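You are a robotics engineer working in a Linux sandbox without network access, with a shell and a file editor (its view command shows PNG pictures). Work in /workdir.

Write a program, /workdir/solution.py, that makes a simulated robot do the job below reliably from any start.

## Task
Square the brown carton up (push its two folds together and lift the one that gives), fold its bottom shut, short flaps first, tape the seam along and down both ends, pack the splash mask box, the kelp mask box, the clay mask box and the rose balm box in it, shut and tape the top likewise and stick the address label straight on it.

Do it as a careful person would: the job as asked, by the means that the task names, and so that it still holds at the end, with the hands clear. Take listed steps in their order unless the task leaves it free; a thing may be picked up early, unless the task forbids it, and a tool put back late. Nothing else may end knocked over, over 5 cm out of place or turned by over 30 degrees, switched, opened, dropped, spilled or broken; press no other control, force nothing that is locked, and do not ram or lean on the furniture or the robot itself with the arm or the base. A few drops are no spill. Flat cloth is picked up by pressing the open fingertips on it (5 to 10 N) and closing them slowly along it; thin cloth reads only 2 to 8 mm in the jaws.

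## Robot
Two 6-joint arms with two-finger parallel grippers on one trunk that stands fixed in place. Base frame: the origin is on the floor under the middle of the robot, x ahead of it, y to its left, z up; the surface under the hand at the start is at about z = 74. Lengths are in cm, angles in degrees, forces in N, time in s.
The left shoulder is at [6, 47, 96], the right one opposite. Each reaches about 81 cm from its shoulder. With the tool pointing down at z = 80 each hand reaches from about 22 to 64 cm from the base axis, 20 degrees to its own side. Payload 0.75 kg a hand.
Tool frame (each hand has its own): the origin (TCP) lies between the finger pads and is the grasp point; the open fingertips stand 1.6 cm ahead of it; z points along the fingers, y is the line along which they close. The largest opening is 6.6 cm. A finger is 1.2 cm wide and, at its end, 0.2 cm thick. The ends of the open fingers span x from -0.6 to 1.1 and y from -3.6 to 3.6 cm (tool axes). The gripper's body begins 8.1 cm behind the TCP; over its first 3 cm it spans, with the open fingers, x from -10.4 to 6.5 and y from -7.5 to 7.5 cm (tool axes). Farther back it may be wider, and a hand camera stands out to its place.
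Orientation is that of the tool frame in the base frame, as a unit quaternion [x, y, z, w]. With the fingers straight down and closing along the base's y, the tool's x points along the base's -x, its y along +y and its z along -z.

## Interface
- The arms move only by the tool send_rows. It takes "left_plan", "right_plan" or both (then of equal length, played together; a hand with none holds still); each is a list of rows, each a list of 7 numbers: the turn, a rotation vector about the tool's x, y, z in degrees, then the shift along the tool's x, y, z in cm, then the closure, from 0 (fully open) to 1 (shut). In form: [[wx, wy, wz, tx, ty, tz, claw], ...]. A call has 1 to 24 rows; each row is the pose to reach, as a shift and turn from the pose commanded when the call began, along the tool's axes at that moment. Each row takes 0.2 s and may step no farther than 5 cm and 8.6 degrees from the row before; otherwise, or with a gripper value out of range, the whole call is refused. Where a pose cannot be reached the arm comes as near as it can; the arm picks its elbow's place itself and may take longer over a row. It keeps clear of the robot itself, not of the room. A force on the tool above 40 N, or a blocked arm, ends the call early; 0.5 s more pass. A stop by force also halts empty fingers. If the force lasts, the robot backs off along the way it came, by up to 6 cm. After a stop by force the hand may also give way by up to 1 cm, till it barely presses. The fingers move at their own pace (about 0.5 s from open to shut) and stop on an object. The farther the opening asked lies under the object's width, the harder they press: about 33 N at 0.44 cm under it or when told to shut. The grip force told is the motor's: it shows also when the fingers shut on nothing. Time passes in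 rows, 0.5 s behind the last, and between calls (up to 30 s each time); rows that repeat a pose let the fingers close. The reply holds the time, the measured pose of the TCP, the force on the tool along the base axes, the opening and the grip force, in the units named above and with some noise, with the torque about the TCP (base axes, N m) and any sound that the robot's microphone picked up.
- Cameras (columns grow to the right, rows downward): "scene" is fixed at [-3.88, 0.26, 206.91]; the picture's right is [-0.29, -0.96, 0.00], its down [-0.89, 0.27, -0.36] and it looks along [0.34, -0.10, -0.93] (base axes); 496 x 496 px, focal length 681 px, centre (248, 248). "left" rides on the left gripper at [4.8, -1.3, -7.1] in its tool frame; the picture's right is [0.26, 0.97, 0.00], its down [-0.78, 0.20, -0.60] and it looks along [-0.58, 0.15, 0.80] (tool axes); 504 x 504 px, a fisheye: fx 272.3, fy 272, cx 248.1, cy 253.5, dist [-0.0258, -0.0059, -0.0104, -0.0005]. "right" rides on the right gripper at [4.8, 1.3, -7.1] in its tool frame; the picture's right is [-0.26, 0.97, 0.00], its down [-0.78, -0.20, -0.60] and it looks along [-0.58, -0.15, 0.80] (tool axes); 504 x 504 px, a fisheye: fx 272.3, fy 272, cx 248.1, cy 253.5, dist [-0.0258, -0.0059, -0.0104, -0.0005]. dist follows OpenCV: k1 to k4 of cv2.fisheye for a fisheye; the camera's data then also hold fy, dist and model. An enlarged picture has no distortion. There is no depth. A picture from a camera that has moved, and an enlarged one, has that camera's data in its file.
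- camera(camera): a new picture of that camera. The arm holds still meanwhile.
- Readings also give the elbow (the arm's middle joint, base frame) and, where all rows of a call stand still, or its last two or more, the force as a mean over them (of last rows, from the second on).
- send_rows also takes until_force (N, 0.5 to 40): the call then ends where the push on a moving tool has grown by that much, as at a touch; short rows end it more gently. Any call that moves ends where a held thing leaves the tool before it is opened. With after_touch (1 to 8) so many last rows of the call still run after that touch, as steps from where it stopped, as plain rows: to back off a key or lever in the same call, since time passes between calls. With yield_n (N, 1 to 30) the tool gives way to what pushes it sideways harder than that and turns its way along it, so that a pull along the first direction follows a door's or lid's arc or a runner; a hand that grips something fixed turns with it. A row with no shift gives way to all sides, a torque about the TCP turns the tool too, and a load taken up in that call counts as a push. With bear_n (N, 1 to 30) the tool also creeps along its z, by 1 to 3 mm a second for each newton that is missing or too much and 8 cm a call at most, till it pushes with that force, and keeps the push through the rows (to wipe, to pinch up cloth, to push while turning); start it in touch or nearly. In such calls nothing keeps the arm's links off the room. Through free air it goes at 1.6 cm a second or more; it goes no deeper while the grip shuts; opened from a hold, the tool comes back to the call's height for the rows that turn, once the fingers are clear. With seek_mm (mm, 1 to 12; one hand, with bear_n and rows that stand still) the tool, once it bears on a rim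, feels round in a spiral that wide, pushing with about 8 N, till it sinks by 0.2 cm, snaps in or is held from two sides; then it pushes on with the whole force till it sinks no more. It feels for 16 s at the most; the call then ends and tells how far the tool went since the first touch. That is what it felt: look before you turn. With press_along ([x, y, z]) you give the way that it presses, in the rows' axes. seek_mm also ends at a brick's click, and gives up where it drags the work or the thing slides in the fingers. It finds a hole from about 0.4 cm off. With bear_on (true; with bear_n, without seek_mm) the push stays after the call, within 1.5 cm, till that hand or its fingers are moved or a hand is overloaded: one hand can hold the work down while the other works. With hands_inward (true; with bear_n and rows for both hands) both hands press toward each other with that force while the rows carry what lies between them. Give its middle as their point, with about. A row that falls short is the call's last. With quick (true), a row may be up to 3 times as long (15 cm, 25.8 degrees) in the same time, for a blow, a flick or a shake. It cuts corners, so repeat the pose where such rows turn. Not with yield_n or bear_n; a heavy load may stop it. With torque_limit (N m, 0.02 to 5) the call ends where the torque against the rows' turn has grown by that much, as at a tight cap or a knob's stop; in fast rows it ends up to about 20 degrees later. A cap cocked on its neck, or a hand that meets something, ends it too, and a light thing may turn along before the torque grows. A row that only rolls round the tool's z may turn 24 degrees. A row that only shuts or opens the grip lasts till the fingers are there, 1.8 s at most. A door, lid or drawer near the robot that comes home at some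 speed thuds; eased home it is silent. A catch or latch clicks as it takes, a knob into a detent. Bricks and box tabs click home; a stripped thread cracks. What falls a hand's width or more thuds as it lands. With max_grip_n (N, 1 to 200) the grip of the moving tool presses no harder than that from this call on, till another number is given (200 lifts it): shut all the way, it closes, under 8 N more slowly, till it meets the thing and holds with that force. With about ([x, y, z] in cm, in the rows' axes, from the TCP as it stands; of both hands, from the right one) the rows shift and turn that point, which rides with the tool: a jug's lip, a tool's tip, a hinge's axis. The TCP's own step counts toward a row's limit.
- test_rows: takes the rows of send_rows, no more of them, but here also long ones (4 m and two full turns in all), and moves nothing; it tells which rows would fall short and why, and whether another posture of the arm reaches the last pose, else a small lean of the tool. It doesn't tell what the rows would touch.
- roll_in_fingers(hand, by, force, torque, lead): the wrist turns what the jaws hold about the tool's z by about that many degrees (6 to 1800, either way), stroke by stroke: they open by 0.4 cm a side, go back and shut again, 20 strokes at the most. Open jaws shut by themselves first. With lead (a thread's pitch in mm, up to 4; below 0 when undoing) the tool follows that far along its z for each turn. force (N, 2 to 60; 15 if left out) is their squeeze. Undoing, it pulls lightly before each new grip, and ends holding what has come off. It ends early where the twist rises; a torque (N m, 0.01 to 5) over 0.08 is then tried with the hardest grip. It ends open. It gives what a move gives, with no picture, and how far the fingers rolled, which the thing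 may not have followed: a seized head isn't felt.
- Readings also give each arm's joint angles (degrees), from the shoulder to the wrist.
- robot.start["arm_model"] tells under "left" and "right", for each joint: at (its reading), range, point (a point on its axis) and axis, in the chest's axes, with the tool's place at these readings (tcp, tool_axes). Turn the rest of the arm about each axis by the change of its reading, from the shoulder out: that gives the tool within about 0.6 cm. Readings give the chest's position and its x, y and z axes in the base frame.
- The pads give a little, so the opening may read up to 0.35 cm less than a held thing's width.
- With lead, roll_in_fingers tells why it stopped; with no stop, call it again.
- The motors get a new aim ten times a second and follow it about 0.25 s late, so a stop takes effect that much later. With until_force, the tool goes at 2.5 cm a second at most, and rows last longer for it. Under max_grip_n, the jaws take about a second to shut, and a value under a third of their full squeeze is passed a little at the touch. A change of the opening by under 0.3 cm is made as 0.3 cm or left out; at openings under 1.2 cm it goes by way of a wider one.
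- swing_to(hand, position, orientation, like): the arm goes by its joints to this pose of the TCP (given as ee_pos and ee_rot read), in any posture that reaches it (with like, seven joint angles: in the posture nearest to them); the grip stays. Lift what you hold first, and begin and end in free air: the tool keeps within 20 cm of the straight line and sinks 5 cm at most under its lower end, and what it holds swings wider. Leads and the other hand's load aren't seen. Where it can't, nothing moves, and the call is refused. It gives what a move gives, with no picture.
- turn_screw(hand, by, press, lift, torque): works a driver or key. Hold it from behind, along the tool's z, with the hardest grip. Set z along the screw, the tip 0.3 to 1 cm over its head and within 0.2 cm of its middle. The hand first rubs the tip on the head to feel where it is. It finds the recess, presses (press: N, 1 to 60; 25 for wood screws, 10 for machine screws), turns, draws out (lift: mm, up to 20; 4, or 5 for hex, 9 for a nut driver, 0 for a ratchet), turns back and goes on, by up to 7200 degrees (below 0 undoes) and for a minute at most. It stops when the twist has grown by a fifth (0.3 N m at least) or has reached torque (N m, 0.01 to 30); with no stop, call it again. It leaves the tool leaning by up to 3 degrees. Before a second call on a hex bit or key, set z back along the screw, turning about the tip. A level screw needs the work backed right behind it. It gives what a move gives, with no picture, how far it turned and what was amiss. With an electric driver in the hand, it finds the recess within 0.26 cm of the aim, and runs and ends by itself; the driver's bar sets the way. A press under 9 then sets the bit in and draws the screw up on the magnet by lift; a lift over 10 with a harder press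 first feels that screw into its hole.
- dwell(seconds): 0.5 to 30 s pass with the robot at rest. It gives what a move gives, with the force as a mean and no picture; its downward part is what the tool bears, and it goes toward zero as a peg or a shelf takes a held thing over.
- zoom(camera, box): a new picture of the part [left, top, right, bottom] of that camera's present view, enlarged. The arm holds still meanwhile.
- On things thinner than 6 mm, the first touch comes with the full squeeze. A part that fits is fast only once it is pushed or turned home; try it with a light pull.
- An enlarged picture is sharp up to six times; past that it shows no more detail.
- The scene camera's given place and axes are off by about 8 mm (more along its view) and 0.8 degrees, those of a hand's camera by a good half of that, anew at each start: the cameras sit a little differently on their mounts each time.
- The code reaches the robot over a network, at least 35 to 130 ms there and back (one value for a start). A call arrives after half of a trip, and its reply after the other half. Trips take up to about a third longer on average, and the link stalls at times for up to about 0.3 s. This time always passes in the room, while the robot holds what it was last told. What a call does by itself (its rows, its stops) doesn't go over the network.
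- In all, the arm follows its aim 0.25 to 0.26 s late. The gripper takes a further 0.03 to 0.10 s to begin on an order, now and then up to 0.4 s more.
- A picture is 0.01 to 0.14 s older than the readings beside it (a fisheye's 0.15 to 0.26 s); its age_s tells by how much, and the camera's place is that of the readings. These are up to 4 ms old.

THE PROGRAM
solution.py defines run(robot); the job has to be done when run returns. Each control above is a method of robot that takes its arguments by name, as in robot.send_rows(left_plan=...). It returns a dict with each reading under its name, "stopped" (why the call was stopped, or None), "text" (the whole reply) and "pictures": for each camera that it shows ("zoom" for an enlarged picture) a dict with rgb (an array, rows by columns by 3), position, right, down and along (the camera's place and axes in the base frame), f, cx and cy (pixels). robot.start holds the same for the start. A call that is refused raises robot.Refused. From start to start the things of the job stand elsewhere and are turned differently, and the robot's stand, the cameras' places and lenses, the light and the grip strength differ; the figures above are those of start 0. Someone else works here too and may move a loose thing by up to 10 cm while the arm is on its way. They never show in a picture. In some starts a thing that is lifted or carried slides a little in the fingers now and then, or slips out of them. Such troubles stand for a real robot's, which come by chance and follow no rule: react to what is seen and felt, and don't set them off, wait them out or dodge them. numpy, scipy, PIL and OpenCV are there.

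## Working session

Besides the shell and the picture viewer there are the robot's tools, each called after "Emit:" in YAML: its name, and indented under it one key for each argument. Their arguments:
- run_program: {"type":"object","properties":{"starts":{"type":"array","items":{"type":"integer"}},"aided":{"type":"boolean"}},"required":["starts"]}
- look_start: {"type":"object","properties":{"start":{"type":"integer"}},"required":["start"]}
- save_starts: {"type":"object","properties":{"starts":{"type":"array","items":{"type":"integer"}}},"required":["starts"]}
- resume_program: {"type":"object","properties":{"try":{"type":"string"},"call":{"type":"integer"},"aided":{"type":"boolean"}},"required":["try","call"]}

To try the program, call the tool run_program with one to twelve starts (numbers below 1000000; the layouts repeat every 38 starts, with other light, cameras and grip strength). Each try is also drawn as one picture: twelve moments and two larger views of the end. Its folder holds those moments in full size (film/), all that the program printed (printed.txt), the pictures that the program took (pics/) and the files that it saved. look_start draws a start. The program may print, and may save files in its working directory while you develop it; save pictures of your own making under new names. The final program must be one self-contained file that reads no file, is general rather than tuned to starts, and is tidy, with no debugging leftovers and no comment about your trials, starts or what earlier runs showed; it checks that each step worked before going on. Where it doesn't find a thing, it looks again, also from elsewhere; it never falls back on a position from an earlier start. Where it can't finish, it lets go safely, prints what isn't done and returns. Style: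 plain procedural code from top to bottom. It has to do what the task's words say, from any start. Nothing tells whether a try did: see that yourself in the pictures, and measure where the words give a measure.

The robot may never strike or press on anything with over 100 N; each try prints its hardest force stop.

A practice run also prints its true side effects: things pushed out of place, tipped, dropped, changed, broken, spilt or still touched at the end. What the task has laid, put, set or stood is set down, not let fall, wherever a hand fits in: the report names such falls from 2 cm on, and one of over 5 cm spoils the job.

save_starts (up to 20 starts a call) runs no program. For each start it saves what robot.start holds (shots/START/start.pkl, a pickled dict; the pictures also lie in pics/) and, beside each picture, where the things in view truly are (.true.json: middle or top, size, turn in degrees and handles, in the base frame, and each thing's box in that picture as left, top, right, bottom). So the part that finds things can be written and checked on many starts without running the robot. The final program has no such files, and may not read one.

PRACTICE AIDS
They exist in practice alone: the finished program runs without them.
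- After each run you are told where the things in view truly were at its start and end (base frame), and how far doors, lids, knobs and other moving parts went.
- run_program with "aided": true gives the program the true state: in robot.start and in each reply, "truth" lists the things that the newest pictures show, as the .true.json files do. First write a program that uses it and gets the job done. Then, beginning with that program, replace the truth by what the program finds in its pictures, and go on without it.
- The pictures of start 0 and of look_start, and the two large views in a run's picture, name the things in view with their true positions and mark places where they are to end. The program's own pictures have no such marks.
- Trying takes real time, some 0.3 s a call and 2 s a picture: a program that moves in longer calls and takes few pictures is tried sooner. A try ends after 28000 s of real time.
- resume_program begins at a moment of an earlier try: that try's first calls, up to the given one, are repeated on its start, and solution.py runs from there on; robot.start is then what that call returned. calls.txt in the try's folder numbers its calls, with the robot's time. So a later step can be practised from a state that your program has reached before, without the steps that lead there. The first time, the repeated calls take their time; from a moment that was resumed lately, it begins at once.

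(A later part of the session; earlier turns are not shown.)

```bash
cd /workdir; cat src/d_things.py src/e_boxes.py
```

```text
# ---------------------------------------------------------------- the things of the job

def placed(parts, place, axes):
    return [(shape, place + axes @ own, axes @ own_axes) for shape, own, own_axes in parts]


def rigid(*shapes):
    return [(shape, np.zeros(3), np.eye(3)) for shape in shapes]


def cuboid(length, breadth, height):
    return block((-length / 2, length / 2), (-breadth / 2, breadth / 2), (-height / 2, height / 2))


CARD, LENGTH, BREADTH, FLAP = 0.37, 22.0, 14.9, 7.55
HINGE = (5.55, 5.2)  # from the carton's middle to the creases of its long and its short flaps
WALLS = [cuboid(size + CARD, CARD, 2 * hinge) for size, hinge in zip((LENGTH, BREADTH), HINGE)]
FLAPS = [block((0.3 - size / 2, size / 2 - 0.3), (-CARD / 2, CARD / 2), (0, FLAP)) for size in (LENGTH, BREADTH)]
OPEN, SHUT = (0,) * 4, (90,) * 4


def carton_parts(corner, upper, lower):
    """Walls, upper flaps and lower flaps round the carton's middle, with x along it and z through it;
    each four begin at -y and go round by +x."""
    half, side = LENGTH / 2 * X, BREADTH / 2 * heading(corner)
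    rim = [-half - side, half - side, half + side, side - half]
    walls, flaps = [], {1: [], -1: []}
    for k in range(4):
        axes = about_z(yaw_of(rim[(k + 1) % 4] - rim[k]))
        middle = (rim[k] + rim[(k + 1) % 4] - CARD * axes[:, 1]) / 2
        walls.append((WALLS[k % 2], middle, axes))
        for end, angle in ((1, upper[k]), (-1, lower[k])):
            along = end * Z * cos(angle) + axes[:, 1] * sin(angle)
            flaps[end].append((FLAPS[k % 2], middle + end * HINGE[k % 2] * Z, tool(along, axes[:, 0])))
    return walls + flaps[1] + flaps[-1]


def lying(corner):
    """The carton on its side, with the middle of the wall that it lies on for its origin."""
    return placed(carton_parts(corner, OPEN, OPEN), BREADTH / 2 * vec(cos(corner), 0, sin(corner)) + CARD * Z,
                  np.column_stack([X, Z, -Y]))


def box_shape(size):
    return rigid(cuboid(*size)), size[2] / 2, np.arange(0, 180, 6.0 if size[0] > 10 else 9.0)


BOXES = {'splash mask box': (15, 4.7, 4.7), 'kelp mask box': (10.5, 5.5, 3.6),
         'clay mask box': (5.6, 5.6, 4.6), 'rose balm box': (7.8, 4.8, 3.2)}
LABEL = cuboid(7.6, 11.4, 0.03)
LABEL_ON_FEEDER = vec(0, -2.6, 7.5)
ROLLER, ROLLER_RADIUS = vec(11.0, -5.87, 0), 1.25
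GUN = rigid(drum(0, 0, 5.45, (-2.4, 2.4), 18), drum(0, 0, 3.9, (-2.45, 2.45), 14),
            drum(*ROLLER[:2], ROLLER_RADIUS, (-2.4, 2.4), 12),
            solid(corners((-18.65, -6), (-3.8, -1.6), (-1.2, 1.2)) + corners((-18.65, -6), (-3.3, -2.1), (-1.75, 1.75))))
# each thing's parts, how high its origin lies over the table, and the turns to try in looking for it
SHAPES = {'carton': (lying(2), 0, np.arange(-150, -29, 3.0)),
          'feeder': (rigid(block((-6, 6), (-5.6, 5.6), (0, 7.45))) + [(LABEL, LABEL_ON_FEEDER, np.eye(3))],
                     0, np.arange(-150, -29, 6.0)),
          'gun': (GUN, 2.9, np.arange(-60, 61, 4.0)),
          **{name: box_shape(size) for name, size in BOXES.items()}}
STANCES = {'on its side': 0, 'on its flaps': HINGE[0] + FLAP, 'upright': HINGE[0] + CARD / 2}


def carton_shape(stance, corner, upper):
    if stance == 'on its side':
        return lying(corner)
    return carton_parts(corner, upper, OPEN if stance == 'on its flaps' else SHUT)


def size_of(name):
    """A box's length, breadth and height as it lies."""
    return np.ptp(S.shape[name][0][0][0].corners, axis=0)


def standing(x, stance):
    """The carton's pose in that stance, given its x, y and yaw."""
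    return vec(x[0], x[1], S.table + STANCES[stance]), about_z(x[2])


def on_table(name, x):
    """A thing's pose, given its x, y and yaw."""
    return vec(x[0], x[1], S.table + S.shape[name][1]), about_z(x[2])


def model_of(name):
    return lambda x: placed(S.shape[name][0], *on_table(name, x))


def note(name, x):
    S.spot[name] = vec(*x[:3])
    S.parts[name] = model_of(name)(x)


def note_carton(x, stance, corner, upper):
    S.stance, S.corner, S.upper = stance, corner, list(upper)
    S.shape['carton'] = carton_shape(stance, corner, upper), STANCES[stance], x[2] + np.arange(-45, 46, 3.0)
    note('carton', x)


def others(*names):
    return [part for name, parts in S.parts.items() if name not in names for part in parts]


# ---------------------------------------------------------------- keeping clear

def cloud(parts):
    return np.vstack([place + shape.points @ axes.T for shape, place, axes in parts])


def gaps(points, parts):
    """How far each point is from the nearest of the parts, at the least."""
    gap = np.full(points.shape[:-1], np.inf)
    for shape, place, axes in parts:
        gap = np.minimum(gap, ((points - place) @ (axes @ shape.planes[:, :3].T) + shape.planes[:, 3]).max(-1))
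    return gap


def gap_between(a, b):
    """How far two lists of parts are apart; more than 6 cm counts as 6."""
    one, other = (np.array([[*(place + axes @ shape.middle), shape.radius] for shape, place, axes in parts])
                  .reshape(-1, 4) for parts in (a, b))
    near = np.linalg.norm(one[:, None, :3] - other[:, :3], axis=2) < one[:, 3:] + other[:, 3] + 6
    a, b = list(compress(a, near.any(1))), list(compress(b, near.any(0)))
    return min(6, gaps(cloud(a), b).min(), gaps(cloud(b), a).min()) if a else 6


def off_platform(points):
    return np.maximum(points[:, 0] - 17, points[:, 2] - 84).min()


def clearance(parts, around):
    """How far the parts keep from those around them, the table and the robot's platform."""
    points = cloud(parts)
    return min(gap_between(parts, around), points[:, 2].min() - S.table, off_platform(points))


def limb(hand, pose):
    """The hand at this pose, with its forearm and with what it holds."""
    return hand_parts(pose, width(hand)) + placed(S.load[hand], *pose) + links(hand, inverse(hand, pose))[1:]


def raised(q, by):
    return q + by * vec(0, -1, 0.3, 0, 0, 0)


def travel(hand, pose):
    """Takes a hand to a pose by the joints, as high as it must to keep clear of everything."""
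    other = OTHER[hand]
    around = others() + limb(other, S.aim[other]) + links(other, joints(other))
    start, goal = inverse(hand, S.aim[hand]), inverse(hand, pose)
    room = [clearance(limb(hand, forward(hand, q)), around) for q in (start, goal)]
    needed = min(2.8, *room) - 0.3
    ways = [[]] + [way for by in (10, 22, 35) for way in (
        [raised(start, by)], [raised(goal, by)], [raised(start, by), raised(goal, by)])]
    for least in (needed, min(needed, 0.8)) if room[1] > -0.5 else ():
        for way in ways + [[raised(start, 30), AWAY, raised(goal, 30)]]:
            if all(clearance(limb(hand, p), around) > least for p in joint_path(hand, way + [goal])):
                swing({hand: way + [goal]})
                return
    raise Failed(f'the {hand} hand has no free way')


def park(*hands):
    for hand in hands:
        travel(hand, forward(hand, AWAY))


# ---------------------------------------------------------------- finding things

ZONES = [vec(48, y, TABLE) for y in (20, -20, -58)]
FOUND = 0.42  # the support that a thing has where it truly is, at the least


def watching(hand, target, back, height, side=0):
    """A pose from which the hand's camera sees the target, from about its shoulder's side."""
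    toward = heading(yaw_of(shoulder(hand) - target) + side)
    return looking(hand, target + back * toward + height * Z, target, toward)


def look_round(middle, radius, sides):
    """Pictures of a part of the table from the scene camera and from the nearer hand."""
    park(*HANDS)
    views, hand = [overview(middle, radius + 6)], 'left' if middle[1] > 0 else 'right'
    for side in sides:
        poses = [watching(hand, middle, back, 42, side) for back in range(12, 40, 3)]
        travel(hand, next((pose for pose in poses if leeway(hand, [pose]) > 1), poses[-1]))
        dwell(0.5)
        views.append(picture(hand))
    park(hand)
    return middle, radius, views


def find(name, zones, shapes=()):
    """Searches zones of the table, each a middle, a radius and pictures, for a thing; it may also lie
    as in one of the other shapes."""
    model, around, results = model_of(name), others(name), [(0, None, S.shape[name])]
    views = [view for zone in zones for view in zone[2]]
    for shape, (middle, radius, pictures) in product([S.shape[name], *shapes], zones):
        S.shape[name] = shape
        for guess in search(model, middle, radius, shape[2], pictures[:2]):
            x, support = fit(model, guess, (0.5, 0.5, 4), views, around, (1, 0.2))
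            if np.mean(gaps(cloud(model(x)), around) < 0.3) < 0.1 and support > FOUND:
                results.append((support, x, shape))
    support, x, S.shape[name] = max(results, key=lambda result: result[0])
    log('find', name, x, '%.2f' % support) #dev
    if support:
        note(name, x)
    return support > 0


def seek(name, shapes=()):
    """Looks for a thing near where it was, then all over the table from other sides."""
    if name in S.spot and find(name, [look_round(vec(*S.spot[name][:2], S.table), 16, (-50, 50))], shapes):
        return
    if not find(name, [look_round(middle, 24, (0, 80, -80)) for middle in ZONES], shapes):
        raise Failed(f'the {name} is not to be seen')


def confirm(name, views):
    """Measures a thing anew. False if it had gone from its place and had to be sought."""
    x, support = fit(model_of(name), S.spot[name], (0.7, 0.7, 4), views, others(name))
    if support > FOUND:
        note(name, x)
    else:
        seek(name)
    return support > FOUND


def glance(target, radius, *hands):
    dwell(0.5)
    return [overview(target, radius)] + [picture(hand) for hand in hands]


def review(names):
    """Makes sure that these things are still where they were."""
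    park(*HANDS)
    for name in names:
        confirm(name, [overview(on_table(name, S.spot[name])[0], 20)])


def other_things():
    """Hulls round the landmarks that belong to none of the job's things."""
    points = S.landmarks[(np.abs(S.landmarks - vec(60, 0, S.table + 16)) < vec(40, 90, 15.5)).all(1)]
    points = points[gaps(points, others()) > 2]
    group = connected_components(np.linalg.norm(points - points[:, None], axis=2) < 7, False)[1]
    rim = np.array(corners((-1.5, 1.5), (-1.5, 1.5), (1.5,)))
    tops = [(points[group == k][:, None] + rim).reshape(-1, 3) for k in np.flatnonzero(np.bincount(group) > 3)]
    hulls = [np.vstack([top, top * vec(1, 1, 0) + S.table * Z]) for top in tops]
    return rigid(*(solid(hull[ConvexHull(hull).vertices]) for hull in hulls))


def survey():
    """Finds the job's things, the table's height and near edge, and what else stands about."""
    views = calibrate()
    zones = [look_round(middle, 24, (-50, 50)) for middle in ZONES]
    for name in SHAPES:
        if not find(name, zones[1:] if name == 'gun' else zones[:2]):
            seek(name)
    fresh = [view for zone in zones for view in zone[2]]
    S.table += np.median([fit(lambda x: placed(model_of(name)(x), x[3] * Z, np.eye(3)), (*S.spot[name], 0),
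                              (0.1, 0.1, 0.5, 0.3), views + fresh, others(name))[0][3] for name in SHAPES])
    for name in SHAPES:
        confirm(name, fresh)
    note_carton(S.spot['carton'], 'on its side', 2, OPEN)
    rim = block((0, 0.01), (-65, 10), (-0.01, 0))
    S.near = max((fit(lambda x: [(rim, vec(x[0], 0, S.table), about_z(x[1]))], (x, 0), (0.6, 1),
                      views + fresh, others(), (1, 0.2)) for x in np.arange(20, 37, 1.5)),
                 key=lambda result: result[1])[0][0]
    points = cloud(others())
    S.span = points[:, 1].min(), points[:, 1].max() + 4
    S.parts['others'] = other_things()


# ---------------------------------------------------------------- moving the boxes

def workable(hand, pose, around, opening=6.4):
    """Whether the hand can come down to this pose."""
    return slack(hand, pose) > 0.8 and leeway(hand, [shifted(pose, 7 * Z), pose]) > 0.8 \
        and clearance(hand_parts(pose, opening), around) > 0.2


def holds(hand, size):
    return abs(width(hand) - size + 0.15) < 0.6


def box_grips(name, tilts=(0, 15, 30, 42)):
    """Ways to hold a box, each a hand and its pose in the box's frame, the handiest first."""
    length, breadth, height = size_of(name)
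    return [(hand, by_tip((height / 2 - dip) * Z, about_z(yaw) @ about_y(tilt) @ tool(-Z, X)))
            for dip in (2.2, 1.5) for tilt in sorted({*tilts, *(-vec(*tilts))}, key=abs)
            for yaw in range(0, 360, 90 if length == breadth else 180) for hand in HANDS]


def picking_pose(name, x, hand, hold, around):
    """The hand's pose on a box that stands at x, rolled if need be: the box then follows the jaws."""
    tip, (_, breadth, height) = hold[0] + hold[1] @ TIP, size_of(name)
    dip, pivot = height / 2 - tip[2], np.cross(Z, hold[1][:, 1])
    for roll in (0, 8, -8, 16, -16, 24, -24):
        if breadth + dip * abs(sin(roll)) < 6.15 and dip - breadth / 2 * abs(sin(roll)) > 0.7:
            own = by_tip(tip - dip * sin(roll) / 2 * hold[1][:, 1], turn(roll * pivot) @ hold[1])
            pose = attach(on_table(name, x), own)
            if workable(hand, pose, around):
                return pose
    return None


def approach(name, hand, pose):
    """Brings the hand near a pose on a thing and measures the thing from there. Returns the pose,
    corrected, or None if the thing has been moved."""
    seen = on_table(name, S.spot[name])
    travel(hand, shifted(pose, 7 * Z))
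    if confirm(name, glance(seen[0], 20, hand)) and norm(S.spot[name][:2] - seen[0][:2]) < 1.5:
        return attach(on_table(name, S.spot[name]), attach(invert(seen), pose))
    return None


def pick(name, hand, hold):
    """Takes a box up. False if it had moved or was missed."""
    park(OTHER[hand])
    grip(hand, 0)
    pose = approach(name, hand, picking_pose(name, S.spot[name], hand, hold, others(name)))
    if not pose:
        return False
    go({hand: shifted(pose, -3.5 * pose[1][:, 2])})
    if move({hand: pose}, step=1.2) and lag(hand)[2] > -0.6:
        settle(hand)
        grip(hand, 1)
        if holds(hand, size_of(name)[1]):
            S.hold[hand], S.load[hand], S.carrying[hand] = hold, placed(S.shape[name][0], *invert(hold)), name
            del S.parts[name]
            shift(hand, 7 * Z, step=2.5)
            return True
    status(hand, 'missed') #dev
    grip(hand, 0)
    shift(hand, 7 * Z)
    return False


def let_go(hand, claw=0):
    S.load[hand], S.point[hand] = [], TIP
    S.carrying.pop(hand, None)
    grip(hand, claw)


def carry(name, hand, pose):
    """Takes the held box to a pose of the hand. False if it slipped out; it is then looked for."""
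    try:
        if holds(hand, size_of(name)[1]):
            travel(hand, pose)
    except Failed:
        dwell(1)
        if holds(hand, size_of(name)[1]):
            raise
    if holds(hand, size_of(name)[1]):
        return True
    status(hand, 'LOST') #dev
    note(name, vec(*tip_of(hand)[:2], S.spot[name][2]))
    del S.parts[name]
    let_go(hand)
    seek(name, [box_shape(size) for size in set(permutations(BOXES[name])) if size[0] >= size[1] and size[2] < 6])
    return False


def set_down(name, hand, x):
    """Stands the held box on the table at x, y and yaw."""
    pose = attach(on_table(name, x), S.hold[hand])
    if carry(name, hand, shifted(pose, 7 * Z)):
        go({hand: shifted(pose, 2.5 * Z)})
        move({hand: shifted(pose, -0.2 * Z)}, step=0.8)
        let_go(hand)
        shift(hand, 7 * Z)
        note(name, x)
        confirm(name, glance(pose[0], 18, hand))


def free_spots(name, keep_out):
    """Where a box could stand, the best first: roomy, near a hand and near where it is."""
    grid = np.stack(np.meshgrid(np.arange(S.near - 10, 76, 0.5), np.arange(S.span[0] - 10, S.span[1] + 10, 0.5),
                                S.table + vec(0.5, size_of(name)[2]), indexing='ij'), -1)
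    spots = np.array(list(product(np.arange(S.near + 2, 64, 1.5), np.arange(*S.span, 1.5), range(0, 360, 30))))
    base = np.array(corners(*(np.linspace(-size / 2, size / 2, 2 + int(size / 2)) for size in size_of(name)[:2]), [0]))
    points = np.einsum('nij,pj->npi', turn(spots[:, 2:] * Z), base)[..., :2] + spots[:, None, :2]
    cell = np.round((points - grid[0, 0, 0, :2]) * 2).astype(int)
    free, roomy = (gaps(grid, [part for part in parts if cloud([part])[:, 2].min() < S.table + 8]).min(2)
                   [cell[..., 0], cell[..., 1]].min(1) for parts in (keep_out, others(name)))
    far = np.min([np.linalg.norm(spots[:, :2] - shoulder(hand)[:2], axis=1) for hand in HANDS], axis=0)
    cost = np.maximum(far - 52, 0) - 3 * np.minimum(roomy, 4.5) - np.minimum(free, 4) \
        + 0.2 * np.linalg.norm(spots[:, :2] - S.spot[name][:2], axis=1)
    keep = (free > 1.2) & (roomy > 1.2) & (points[..., 0].min(1) > S.near - 0.5) & (points[..., 1].max(1) < S.span[1])
    return spots[keep][np.argsort(cost[keep])]


def grips_at(name, x):
    around = others(name)
    return [way for way in box_grips(name) if picking_pose(name, x, *way, around)]


def shift_box(name, keep_out, suits=None):
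    """Tries to move a box to a free spot that suits. False if there is none that it can be taken to."""
    around, ways = others(name), grips_at(name, S.spot[name])
    for x in free_spots(name, keep_out)[:1500] if ways else ():
        way = next((way for way in ways if workable(way[0], attach(on_table(name, x), way[1]), around)), None)
        if way and (not suits or suits(name, x)):
            log('shift', name, way[0], S.spot[name], x, 'lasting' if suits else '') #dev
            if pick(name, *way):
                set_down(name, way[0], x)
            return True
    return False


def dragging_pose(name, hand, x):
    """The shut fingertips on top of a box, from the shoulder's side."""
    top = on_table(name, x)[0] + (size_of(name)[2] / 2 + 0.2) * Z
    return leaning(hand, top, jaws(heading(yaw_of(top - shoulder(hand))) * sin(30) - cos(30) * Z, Z), 1.5)


def drag_box(name):
    """Tries to draw a box that can't be picked up to where it can be. False if there is no way."""
    start, around = S.spot[name], others(name)
    for distance, yaw, hand in product((5, 8, 11, 15), (180, 160, 200, 140, 220, 120, 240, 95, 265), HANDS):
        spots = [start + distance * share * heading(yaw) for share in np.linspace(0, 1, 5)]
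        if all(workable(hand, dragging_pose(name, hand, x), around, 0) for x in spots[::2]) \
                and gap_between([model_of(name)(x)[0] for x in spots[1:]], around) > 0.8 \
                and all(grips_at(name, x) for x in spots[3:]):
            log('drag', name, hand, start, spots[-1]) #dev
            park(OTHER[hand])
            grip(hand, 0)
            pose = approach(name, hand, dragging_pose(name, hand, start))
            if pose:
                grip(hand, 1)
                go({hand: shifted(pose, 1.2 * Z)})
                move({hand: pose}, step=0.5, hold=2, pushes={hand: -3 * Z})
                move({hand: dragging_pose(name, hand, spots[-1])}, step=1, hold=1)
                ease(hand)
                shift(hand, 7 * Z)
                note(name, spots[-1])
                grip(hand, 0)
                confirm(name, glance(on_table(name, spots[-1])[0], 18, hand))
            return True
    return False
```

```bash
cd /workdir; cat src/g_flaps.py src/h_over.py src/i_tape.py
```

```text
# ---------------------------------------------------------------- folding flaps

SPIN = vec(0, 0, -9)  # how spreading its long flaps turns the carton
SPREAD = {'on its flaps': (-40, 3), 'upright': (-72, 30)}  # how far and for how many seconds


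def flap_pose(frame, hand, k, angle, radius, off, tilt, flare=0, back=0):
    """The fingertips `off` outside flap k, which stands at that angle, and `back` toward the hand's
    end of the carton; the hand leans by `tilt` toward that end and by `flare` toward its side."""
    s, inward = SIDE[hand], heading(90 + 90 * k)
    crease = HINGE[k % 2] * Z - inward * ((BREADTH, LENGTH)[k % 2] + CARD) / 2
    tip = crease + radius * (cos(angle) * Z + sin(angle) * inward) + off * (sin(angle) * Z - cos(angle) * inward)
    axes = turn(-s * flare * X) @ tool(s * sin(tilt) * X - cos(tilt) * Z, X if k == 3 else -X)
    return leaning(hand, frame[0] + frame[1] @ (tip - s * back * X), frame[1] @ axes)


def spreading_way(frame, hand):
    last = SPREAD[S.stance][0]
    arc = [(a, 6, -0.55 - max(0, 0.7 + a / 35)) for a in np.linspace(0, last, 2 - int(last / 6))]
    return [flap_pose(frame, hand, 1 + SIDE[hand], a, radius, off, 33, max(0, -a - 40) / 2, max(-0.3 + a / 12, -1.8))
            for a, radius, off in [(0, 11, -2.4), (0, 6, -2.4)] + arc]


def short_way(frame, hand):
    arc = [(a, np.interp(a, (40, 110), (5.7, 4.7)), 0.9) for a in np.linspace(0, 148, 17)]
    return [flap_pose(frame, hand, 2 + SIDE[hand], *spot, 10) for spot in [(0, 11, 3), (0, 5.7, 2.5)] + arc]


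def long_way(frame, hand):
    first, lean = min(S.upper[1 + SIDE[hand]], 30), (36, 14) if hand == 'left' else (15, 27)
    arc = [(a, np.interp(a, (50, 90), (5.7, 5)), 0.45) for a in np.linspace(first, 98, 17)]
    return [flap_pose(frame, hand, 1 + SIDE[hand], *spot, *lean) for spot in [(first, 11, 3), (first, 5.7, 2)] + arc]


def aside(hand, pose):
    return shifted(pose, 7 * unit((shoulder(hand) - pose[0]) * vec(1, 1, 0)) + Z)


def bend(ways, most, seconds):
    """Bends two opposite flaps at once, holds them so that the creases set, and lets them go."""
    for hand in HANDS:
        grip(hand, 1)
        travel(hand, aside(hand, ways[hand][0]))
    go({hand: way[:2] for hand, way in ways.items()}, step=2.5)
    done = work({hand: way[2:] + way[-1:] for hand, way in ways.items()}, most)
    status('left', 'bent'); status('right'); tell() #dev
    for left in range(seconds * done, 0, -30):
        dwell(min(left, 30))
    ease(*HANDS)
    move({hand: (way[-3:1:-2] if done else []) + [way[0], aside(hand, way[0])] for hand, way in ways.items()}, step=2.5)


def crease(flaps, way, spot, most, seconds, rest, enough):
    """Bends a pair of flaps till they rest at about that angle, `enough` at the least. Where the
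    arms don't reach them, the carton is first slid to the spot."""
    for tries in range(4):
        if all((S.upper[k] - enough) * rest > 0 for k in flaps):
            return
        if tries < 3:
            log('crease', way.__name__, ['%.1f' % leeway(hand, way(carton_frame(), hand)) for hand in HANDS]) #dev
            if min(leeway(hand, way(carton_frame(), hand)) for hand in HANDS) < 0.3:
                slide_carton(spot)
            bend({hand: way(carton_frame(), hand) for hand in HANDS}, most, seconds)
            note_carton(S.spot['carton'], S.stance, S.corner, [rest if k in flaps else S.upper[k] for k in range(4)])
            see_carton(flaps=range(4))
    raise Failed('the flaps do not stay bent')


def spread_flaps(spot):
    """Bends the long flaps outward, so that a hand fits between them."""
    last, seconds = SPREAD[S.stance]
    crease((0, 2), spreading_way, spot - SPIN, 14, seconds, 0.55 * last, 0.6 * last + 13)


def fold_flaps(spot):
    """Folds the short flaps in, then the long ones over them."""
    if min(S.upper[1], S.upper[3]) < 76 and not S.packed:
        spread_flaps(spot)
    crease((1, 3), short_way, spot, 12, 60 if S.packed else 30, 88, 76)
    crease((0, 2), long_way, spot, 14, 30, 53, 40)


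# ---------------------------------------------------------------- the carton between both hands

SIDE_WALL, END, TOP = BREADTH / 2 + CARD, LENGTH / 2 + CARD, HINGE[0] + CARD / 2  # from its middle


def across(poses):
    """From the right hand's fingertips to the left one's."""
    left, right = (poses[hand][0] + poses[hand][1] @ TIP for hand in HANDS)
    return left - right


def apart(poses, by, up=0):
    return {hand: shifted(poses[hand], SIDE[hand] * by * unit(across(poses)) + up * Z) for hand in HANDS}


def hug(steps, claw, force):
    """Takes the carton between the fingertips through these pairs of poses, or till it slips.
    Returns the share of the way that it went."""
    for hand in HANDS:
        grip(hand, claw)
        travel(hand, apart(steps[0], 3, 6)[hand])
    go(apart(steps[0], 2.5))
    go(apart(steps[0], 0.8), step=1)
    move(apart(steps[0], -0.4), step=0.3, hold=1)
    for k, poses in enumerate(steps):
        held = move(apart(poses, -0.4), 1.5, 6, hold=3 * (k in (0, len(steps) - 1)),
                    pushes={hand: -SIDE[hand] * force * unit(across(poses)) for hand in HANDS}) \
            and norm(tip_of('left') - tip_of('right')) > norm(across(poses)) - 2
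        if k % 9 == 0 or not held or k == len(steps) - 1: log(k, 'span %.1f' % (norm(tip_of('left') - tip_of('right')) - norm(across(poses))), lag('left'), lag('right')); tell() #dev
        if not held:
            break
    move(apart(S.aim, 0.4), hold=2, pushes={hand: 0 * Z for hand in HANDS})
    move({hand: [apart(S.aim, 2.5, up)[hand] for up in (0, 8)] for hand in HANDS}, step=2)
    return k / (len(steps) - 1)


def on_the_way(start, end):
    """Spots some 4 cm or 20 degrees apart."""
    return np.linspace(start, end, 2 + int(norm((end - start) * vec(1, 1, 0.2)) / 4))


def sliding_way(start, end):
    """Pairs of poses with the shut fingertips on two opposite walls, and the arms' room on them."""
    frames = [on_table('carton', x) for x in on_the_way(start, end)]
    around, flaps, results = others('carton', *S.packed), model_of('carton')(start)[4:8], []
    for wall in (SIDE_WALL * Y, -END * X):
        best = {}
        for hand, s in SIDE.items():
            inward = -s * unit(wall)
            ways = [[attach(frame, by_tip(s * wall + 2.5 * Z - 0.15 * inward,
                                          jaws(turn(spin * inward) @ (inward - 0.85 * Z), side * inward)))
                     for frame in frames] for spin in (0, 25, -25, 50, -50) for side in (1, -1)]
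            rooms = [min(3, leeway(hand, [shifted(way[0], 8 * Z), *way, shifted(way[-1], 8 * Z)]) - 0.5,
                         *(clearance(hand_parts(shifted(pose, -2 * frames[0][1] @ inward), 0), around) for pose in way),
                         gap_between(hand_parts(way[0], 0), flaps) + 1) for way in ways]
            best[hand] = max(zip(rooms, ways), key=lambda pair: pair[0])
        results.append(([dict(zip(HANDS, pair)) for pair in zip(*(best[hand][1] for hand in HANDS))],
                        min(best[hand][0] for hand in HANDS)))
    return max(results, key=lambda result: result[1])


def slide_carton(x):
    """Slides the standing carton to x, y and yaw, unless it is there."""
    for tries in range(4):
        start = S.spot['carton']
        if norm((x - start) * vec(1, 1, 0.4)) < 1.5 + 0.5 * tries:
            return
        steps, room = sliding_way(start, x)
        log('slide', x, 'room %.1f' % room, across(steps[0])) #dev
        if room < 0 or tries == 3:
            raise Failed('the carton can not be slid to where the arms reach it')
        note('carton', start + (x - start) * hug(steps, 1, 8))
        see_carton()


def side_poses(x, height, roll):
    """The open fingertips on the long walls, with the carton rolled over its end."""
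    level, lean = about_z(x[2]), 7 * cos(roll)
    return {hand: by_tip(vec(*x[:2], S.table + height) + s * SIDE_WALL * level[:, 1],
                         level @ about_y(-roll) @ tool(vec(0, -s * cos(lean), -sin(lean)), Z))
            for hand, s in SIDE.items()}


def overturning_way(x):
    low, last = STANCES['on its flaps'] - 1.8, STANCES['upright'] + 1.8
    return [side_poses(x, height, 0) for height in (low, low + 2, low + 7)] \
        + [side_poses(x, 24, roll) for roll in range(0, 181, 15)] \
        + [side_poses(x, height, 180) for height in (18, 12, last + 2, last + 0.7, last - 0.3)]


def turn_over():
    """Lifts the carton off its flaps, rolls it over and stands it on its bottom."""
    for _ in range(3):
        if S.stance == 'upright':
            return
        slide_carton(S.turning)
        if hug(overturning_way(S.spot['carton']), 0, 10) > 0.45:
            note_carton(S.spot['carton'], 'upright', 180 - S.corner, OPEN)
        see_carton(flaps=range(4) if S.stance == 'upright' else ())
    raise Failed('the carton slips from between the hands')


# ---------------------------------------------------------------- the tape gun

HANDLE, HANDLE_SIZE, GUN_WEIGHT = vec(-8.6, -2.7, -0.7), 2.2, 4
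WALL_WAY, TOP_WAY = END + ROLLER_RADIUS - 0.2, TOP + ROLLER_RADIUS - 0.2  # where the roller's axle goes


def gun_grip(x):
    """The right hand's pose on the handle of the gun that lies at x, as slanted as the wrist allows."""
    for slant, skew in product(range(30, -1, -3), (0, 3, -3, 6, -6)):
        pose = attach(on_table('gun', x), (HANDLE, about_z(skew) @ about_y(-slant) @ tool(-Z, X)))
        if leeway('right', [shifted(pose, 16 * Z), pose]) > 0.5:
            return pose
    raise Failed('the tape gun is out of reach')


def held_gun(change=np.zeros(6)):
    """The gun's pose in the right hand, turned about the handle and shifted by that change."""
    place, axes = attach(pose_of('right'), invert(S.hold['right']))
    turned = axes @ turn(change[:3])
    return place + axes @ (HANDLE + change[3:]) - turned @ HANDLE, turned


def hold_gun(frame):
    S.hold['right'], S.carrying['right'] = attach(invert(frame), pose_of('right')), 'gun'
    place, axes = invert(S.hold['right'])
    S.load['right'], S.point['right'] = placed(GUN, place, axes), place + axes @ ROLLER


def take_gun():
    """Lifts the gun by its handle; its head then droops. False if it had moved or was missed."""
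    park('left')
    grip('right', 0)
    if not approach('gun', 'right', shifted(gun_grip(S.spot['gun']), 3 * Z)):
        return False
    pose = gun_grip(S.spot['gun'])
    travel('right', shifted(pose, 6 * Z))
    settle('right')
    go({'right': pose}, step=1.5)
    grip('right', 1)
    status('right', 'gripped') #dev
    if not holds('right', HANDLE_SIZE):
        grip('right', 0)
        shift('right', 10 * Z)
        return False
    hold_gun(on_table('gun', S.spot['gun']))
    S.home = S.home if S.home is not None else S.spot['gun']
    del S.parts['gun']
    move({'right': shifted(pose, 16 * Z)}, step=2, pushes={'right': GUN_WEIGHT * Z})
    hold_gun(held_gun(vec(0, 44 - np.degrees(np.arccos(-pose[1][2, 2])), 0, 0, 0, 0)))
    return True


def see_gun():
    """Measures how the gun sits in the hand."""
    views = glance(held_gun()[0], 22, *HANDS)
    x, support = max((fit(lambda x: placed(GUN, *held_gun(x)), (0, droop, 0, 0, 0, 0), (3, 4, 3, 0.4, 0.1, 0.3),
                          views, others()) for droop in range(-15, 16, 5)), key=lambda result: result[1])
    log('  gun fit', x, '%.2f' % support) #dev
    if support < 0.3:
        raise Failed('the tape gun does not sit in the hand as it should')
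    hold_gun(held_gun(x))


def return_gun():
    """Lays the gun back where it was, head first; if it has slipped out it is looked for."""
    if not holds('right', HANDLE_SIZE):
        S.spot['gun'] = vec(*held_gun()[0][:2], 0)
        let_go('right')
        return seek('gun')
    pose = gun_grip(S.home)
    travel('right', shifted(pose, 14 * Z))
    go({'right': shifted(pose, 8 * Z)})
    move({'right': pose}, step=1.2, hold=1, pushes={'right': 0 * Z})
    let_go('right')
    shift('right', 10 * Z, step=2.5)
    note('gun', S.home)
    S.home = None
    confirm('gun', glance(on_table('gun', S.spot['gun'])[0], 22, 'right'))


def gun_frame(frame, spot, lean):
    """The gun's pose with its roller at a spot of the carton; it leans forward by `lean`."""
    axes = frame[1] @ about_y(-lean) @ np.column_stack([-Z, X, -Y])
    return frame[0] + frame[1] @ spot - axes @ ROLLER, axes


def holding_pose(frame, height=0.0):
    """The left hand's open fingertips on both long flaps."""
    return by_tip(frame[0] + frame[1] @ vec(-6.5, 0, TOP + 0.5 + height), frame[1] @ tool(0.6 * X - Z, -X))


def steadying_pose(frame, height=0.0):
    """The left hand's shut fingertips on the far long flap, beside the tape."""
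    return by_tip(frame[0] + frame[1] @ vec(-3, 5.6, TOP + 0.5 + height), frame[1] @ tool(vec(0.4, -1.05, -1), Y))


def hold_flaps(frame):
    go({'left': holding_pose(frame, 5.5)})
    work({'left': [holding_pose(frame, height) for height in (4.5, 3.5, 2.5, 1.5, 0.7, 0)]}, 16)
    move({'left': holding_pose(frame)}, hold=2, pushes={'left': -16 * Z})
    status('left', 'holding'); tell() #dev
    if lag('left')[2] < -0.9:
        raise Failed('the long flaps do not shut')


def roll(frame, *steps):
    """Takes the roller through points of the seam's plane, each with the gun's lean, a push along the
    carton and one down. Returns what was heard."""
    S.heard = ''
    for x, z, lean, along, down in steps:
        S.side = np.clip(S.side + 2 * lag('right') @ frame[1][:, 1], -3, 3)
        if not move({'right': attach(gun_frame(frame, vec(x, 0, z), lean), S.hold['right'])}, step=0.8, angle=4,
                    pushes={'right': frame[1] @ vec(along, S.side, GUN_WEIGHT - down)}):
            raise Failed('the tape gun met something')
    h = S.heard; where('%.1f %.1f %d' % (x, z, lean)); S.heard = h #dev
    return S.heard


def lay_tape(frame):
    """One strip up the far end, along the seam and down the near end. True if it was heard to run off
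    the roll on all three and to be cut only then."""
    S.side = 0
    roll(frame, (WALL_WAY + 4, 0.7, -5, 0, 0))
    settle('right')
    for push in (5, 7.5):
        far = roll(frame, (WALL_WAY + 0.7, 0.7, -5, 0, 0), (WALL_WAY, 0.7, -5, -2, 0),
                   *((WALL_WAY, z, -5, -push, 0) for z in (0.7, 2.2, 4, 5.5)))
        if 'rip' in far:
            break
        roll(frame, (WALL_WAY + 1.5, 5.5, -5, 0, 0))
    first = roll(frame, (12, 6.5, -5, -4, 0), (11.5, 7.4, -5, -2, 0), (10, 7.5, -5, 0, 0), (10, TOP_WAY, -5, 0, 8),
                 *((x, TOP_WAY, -5, -2, 8) for x in (8, 5, 2, -2)))
    ease('left')
    shift('left', 5 * Z - 3 * frame[1][:, 0])
    grip('left', 1)
    move({'left': [steadying_pose(frame, 8), steadying_pose(frame, 1.5)]})
    move({'left': steadying_pose(frame)}, step=0.5, hold=2, pushes={'left': -14 * Z})
    second = roll(frame, (-4.5, TOP_WAY, 0, -1, 8), (-7, TOP_WAY, 10, -1, 7), (-9, TOP_WAY, 25, -1, 6),
                  (-10.5, TOP_WAY, 40, -1, 6), (-11.3, TOP_WAY, 44, -2, 3))
    near = roll(frame, (-12.6, 6.8, 46, -1, 0), (-13, 5.2, 48, 0, 0), (-WALL_WAY, 5, 48, 4.5, 0),
                *((-WALL_WAY, z, 48, 4.5, 1) for z in (3.5, 2, 0.7)))
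    cut = roll(frame, *((-WALL_WAY, 0.7, lean, 3, 0) for lean in (40, 32, 24)),
               (-WALL_WAY - 3, 1, 24, 0, 0), (-WALL_WAY - 7, 3, 24, 0, 0), (-WALL_WAY - 7, 12, 24, 0, 0))
    ease('left')
    shift('left', 8 * Z)
    log('heard', far, '|', first, '|', second, '|', near, '|', cut) #dev
    return all('rip' in heard for heard in (far, first, second, near)) and 'snap' not in far + first + second


def tape_seam():
    """Holds the long flaps shut and tapes them."""
    slide_carton(S.taping)
    if not any(take_gun() for _ in range(3)):
        raise Failed('the fingers miss the tape gun')
    frame = carton_frame()
    travel('right', attach(gun_frame(frame, vec(END + 8, 0, TOP + 4), -10), S.hold['right']))
    grip('left', 0)
    travel('left', holding_pose(frame, 8))
    hold_flaps(frame)
    note_carton(S.spot['carton'], S.stance, S.corner, SHUT)
    see_gun()
    laid = lay_tape(frame)
    park('left')
    return_gun()
    see_carton(flaps=(0, 2))
    if not laid or min(S.upper) < 80:
        raise Failed('the tape did not hold all the way')
    note_carton(S.spot['carton'], S.stance, S.corner, SHUT)
```

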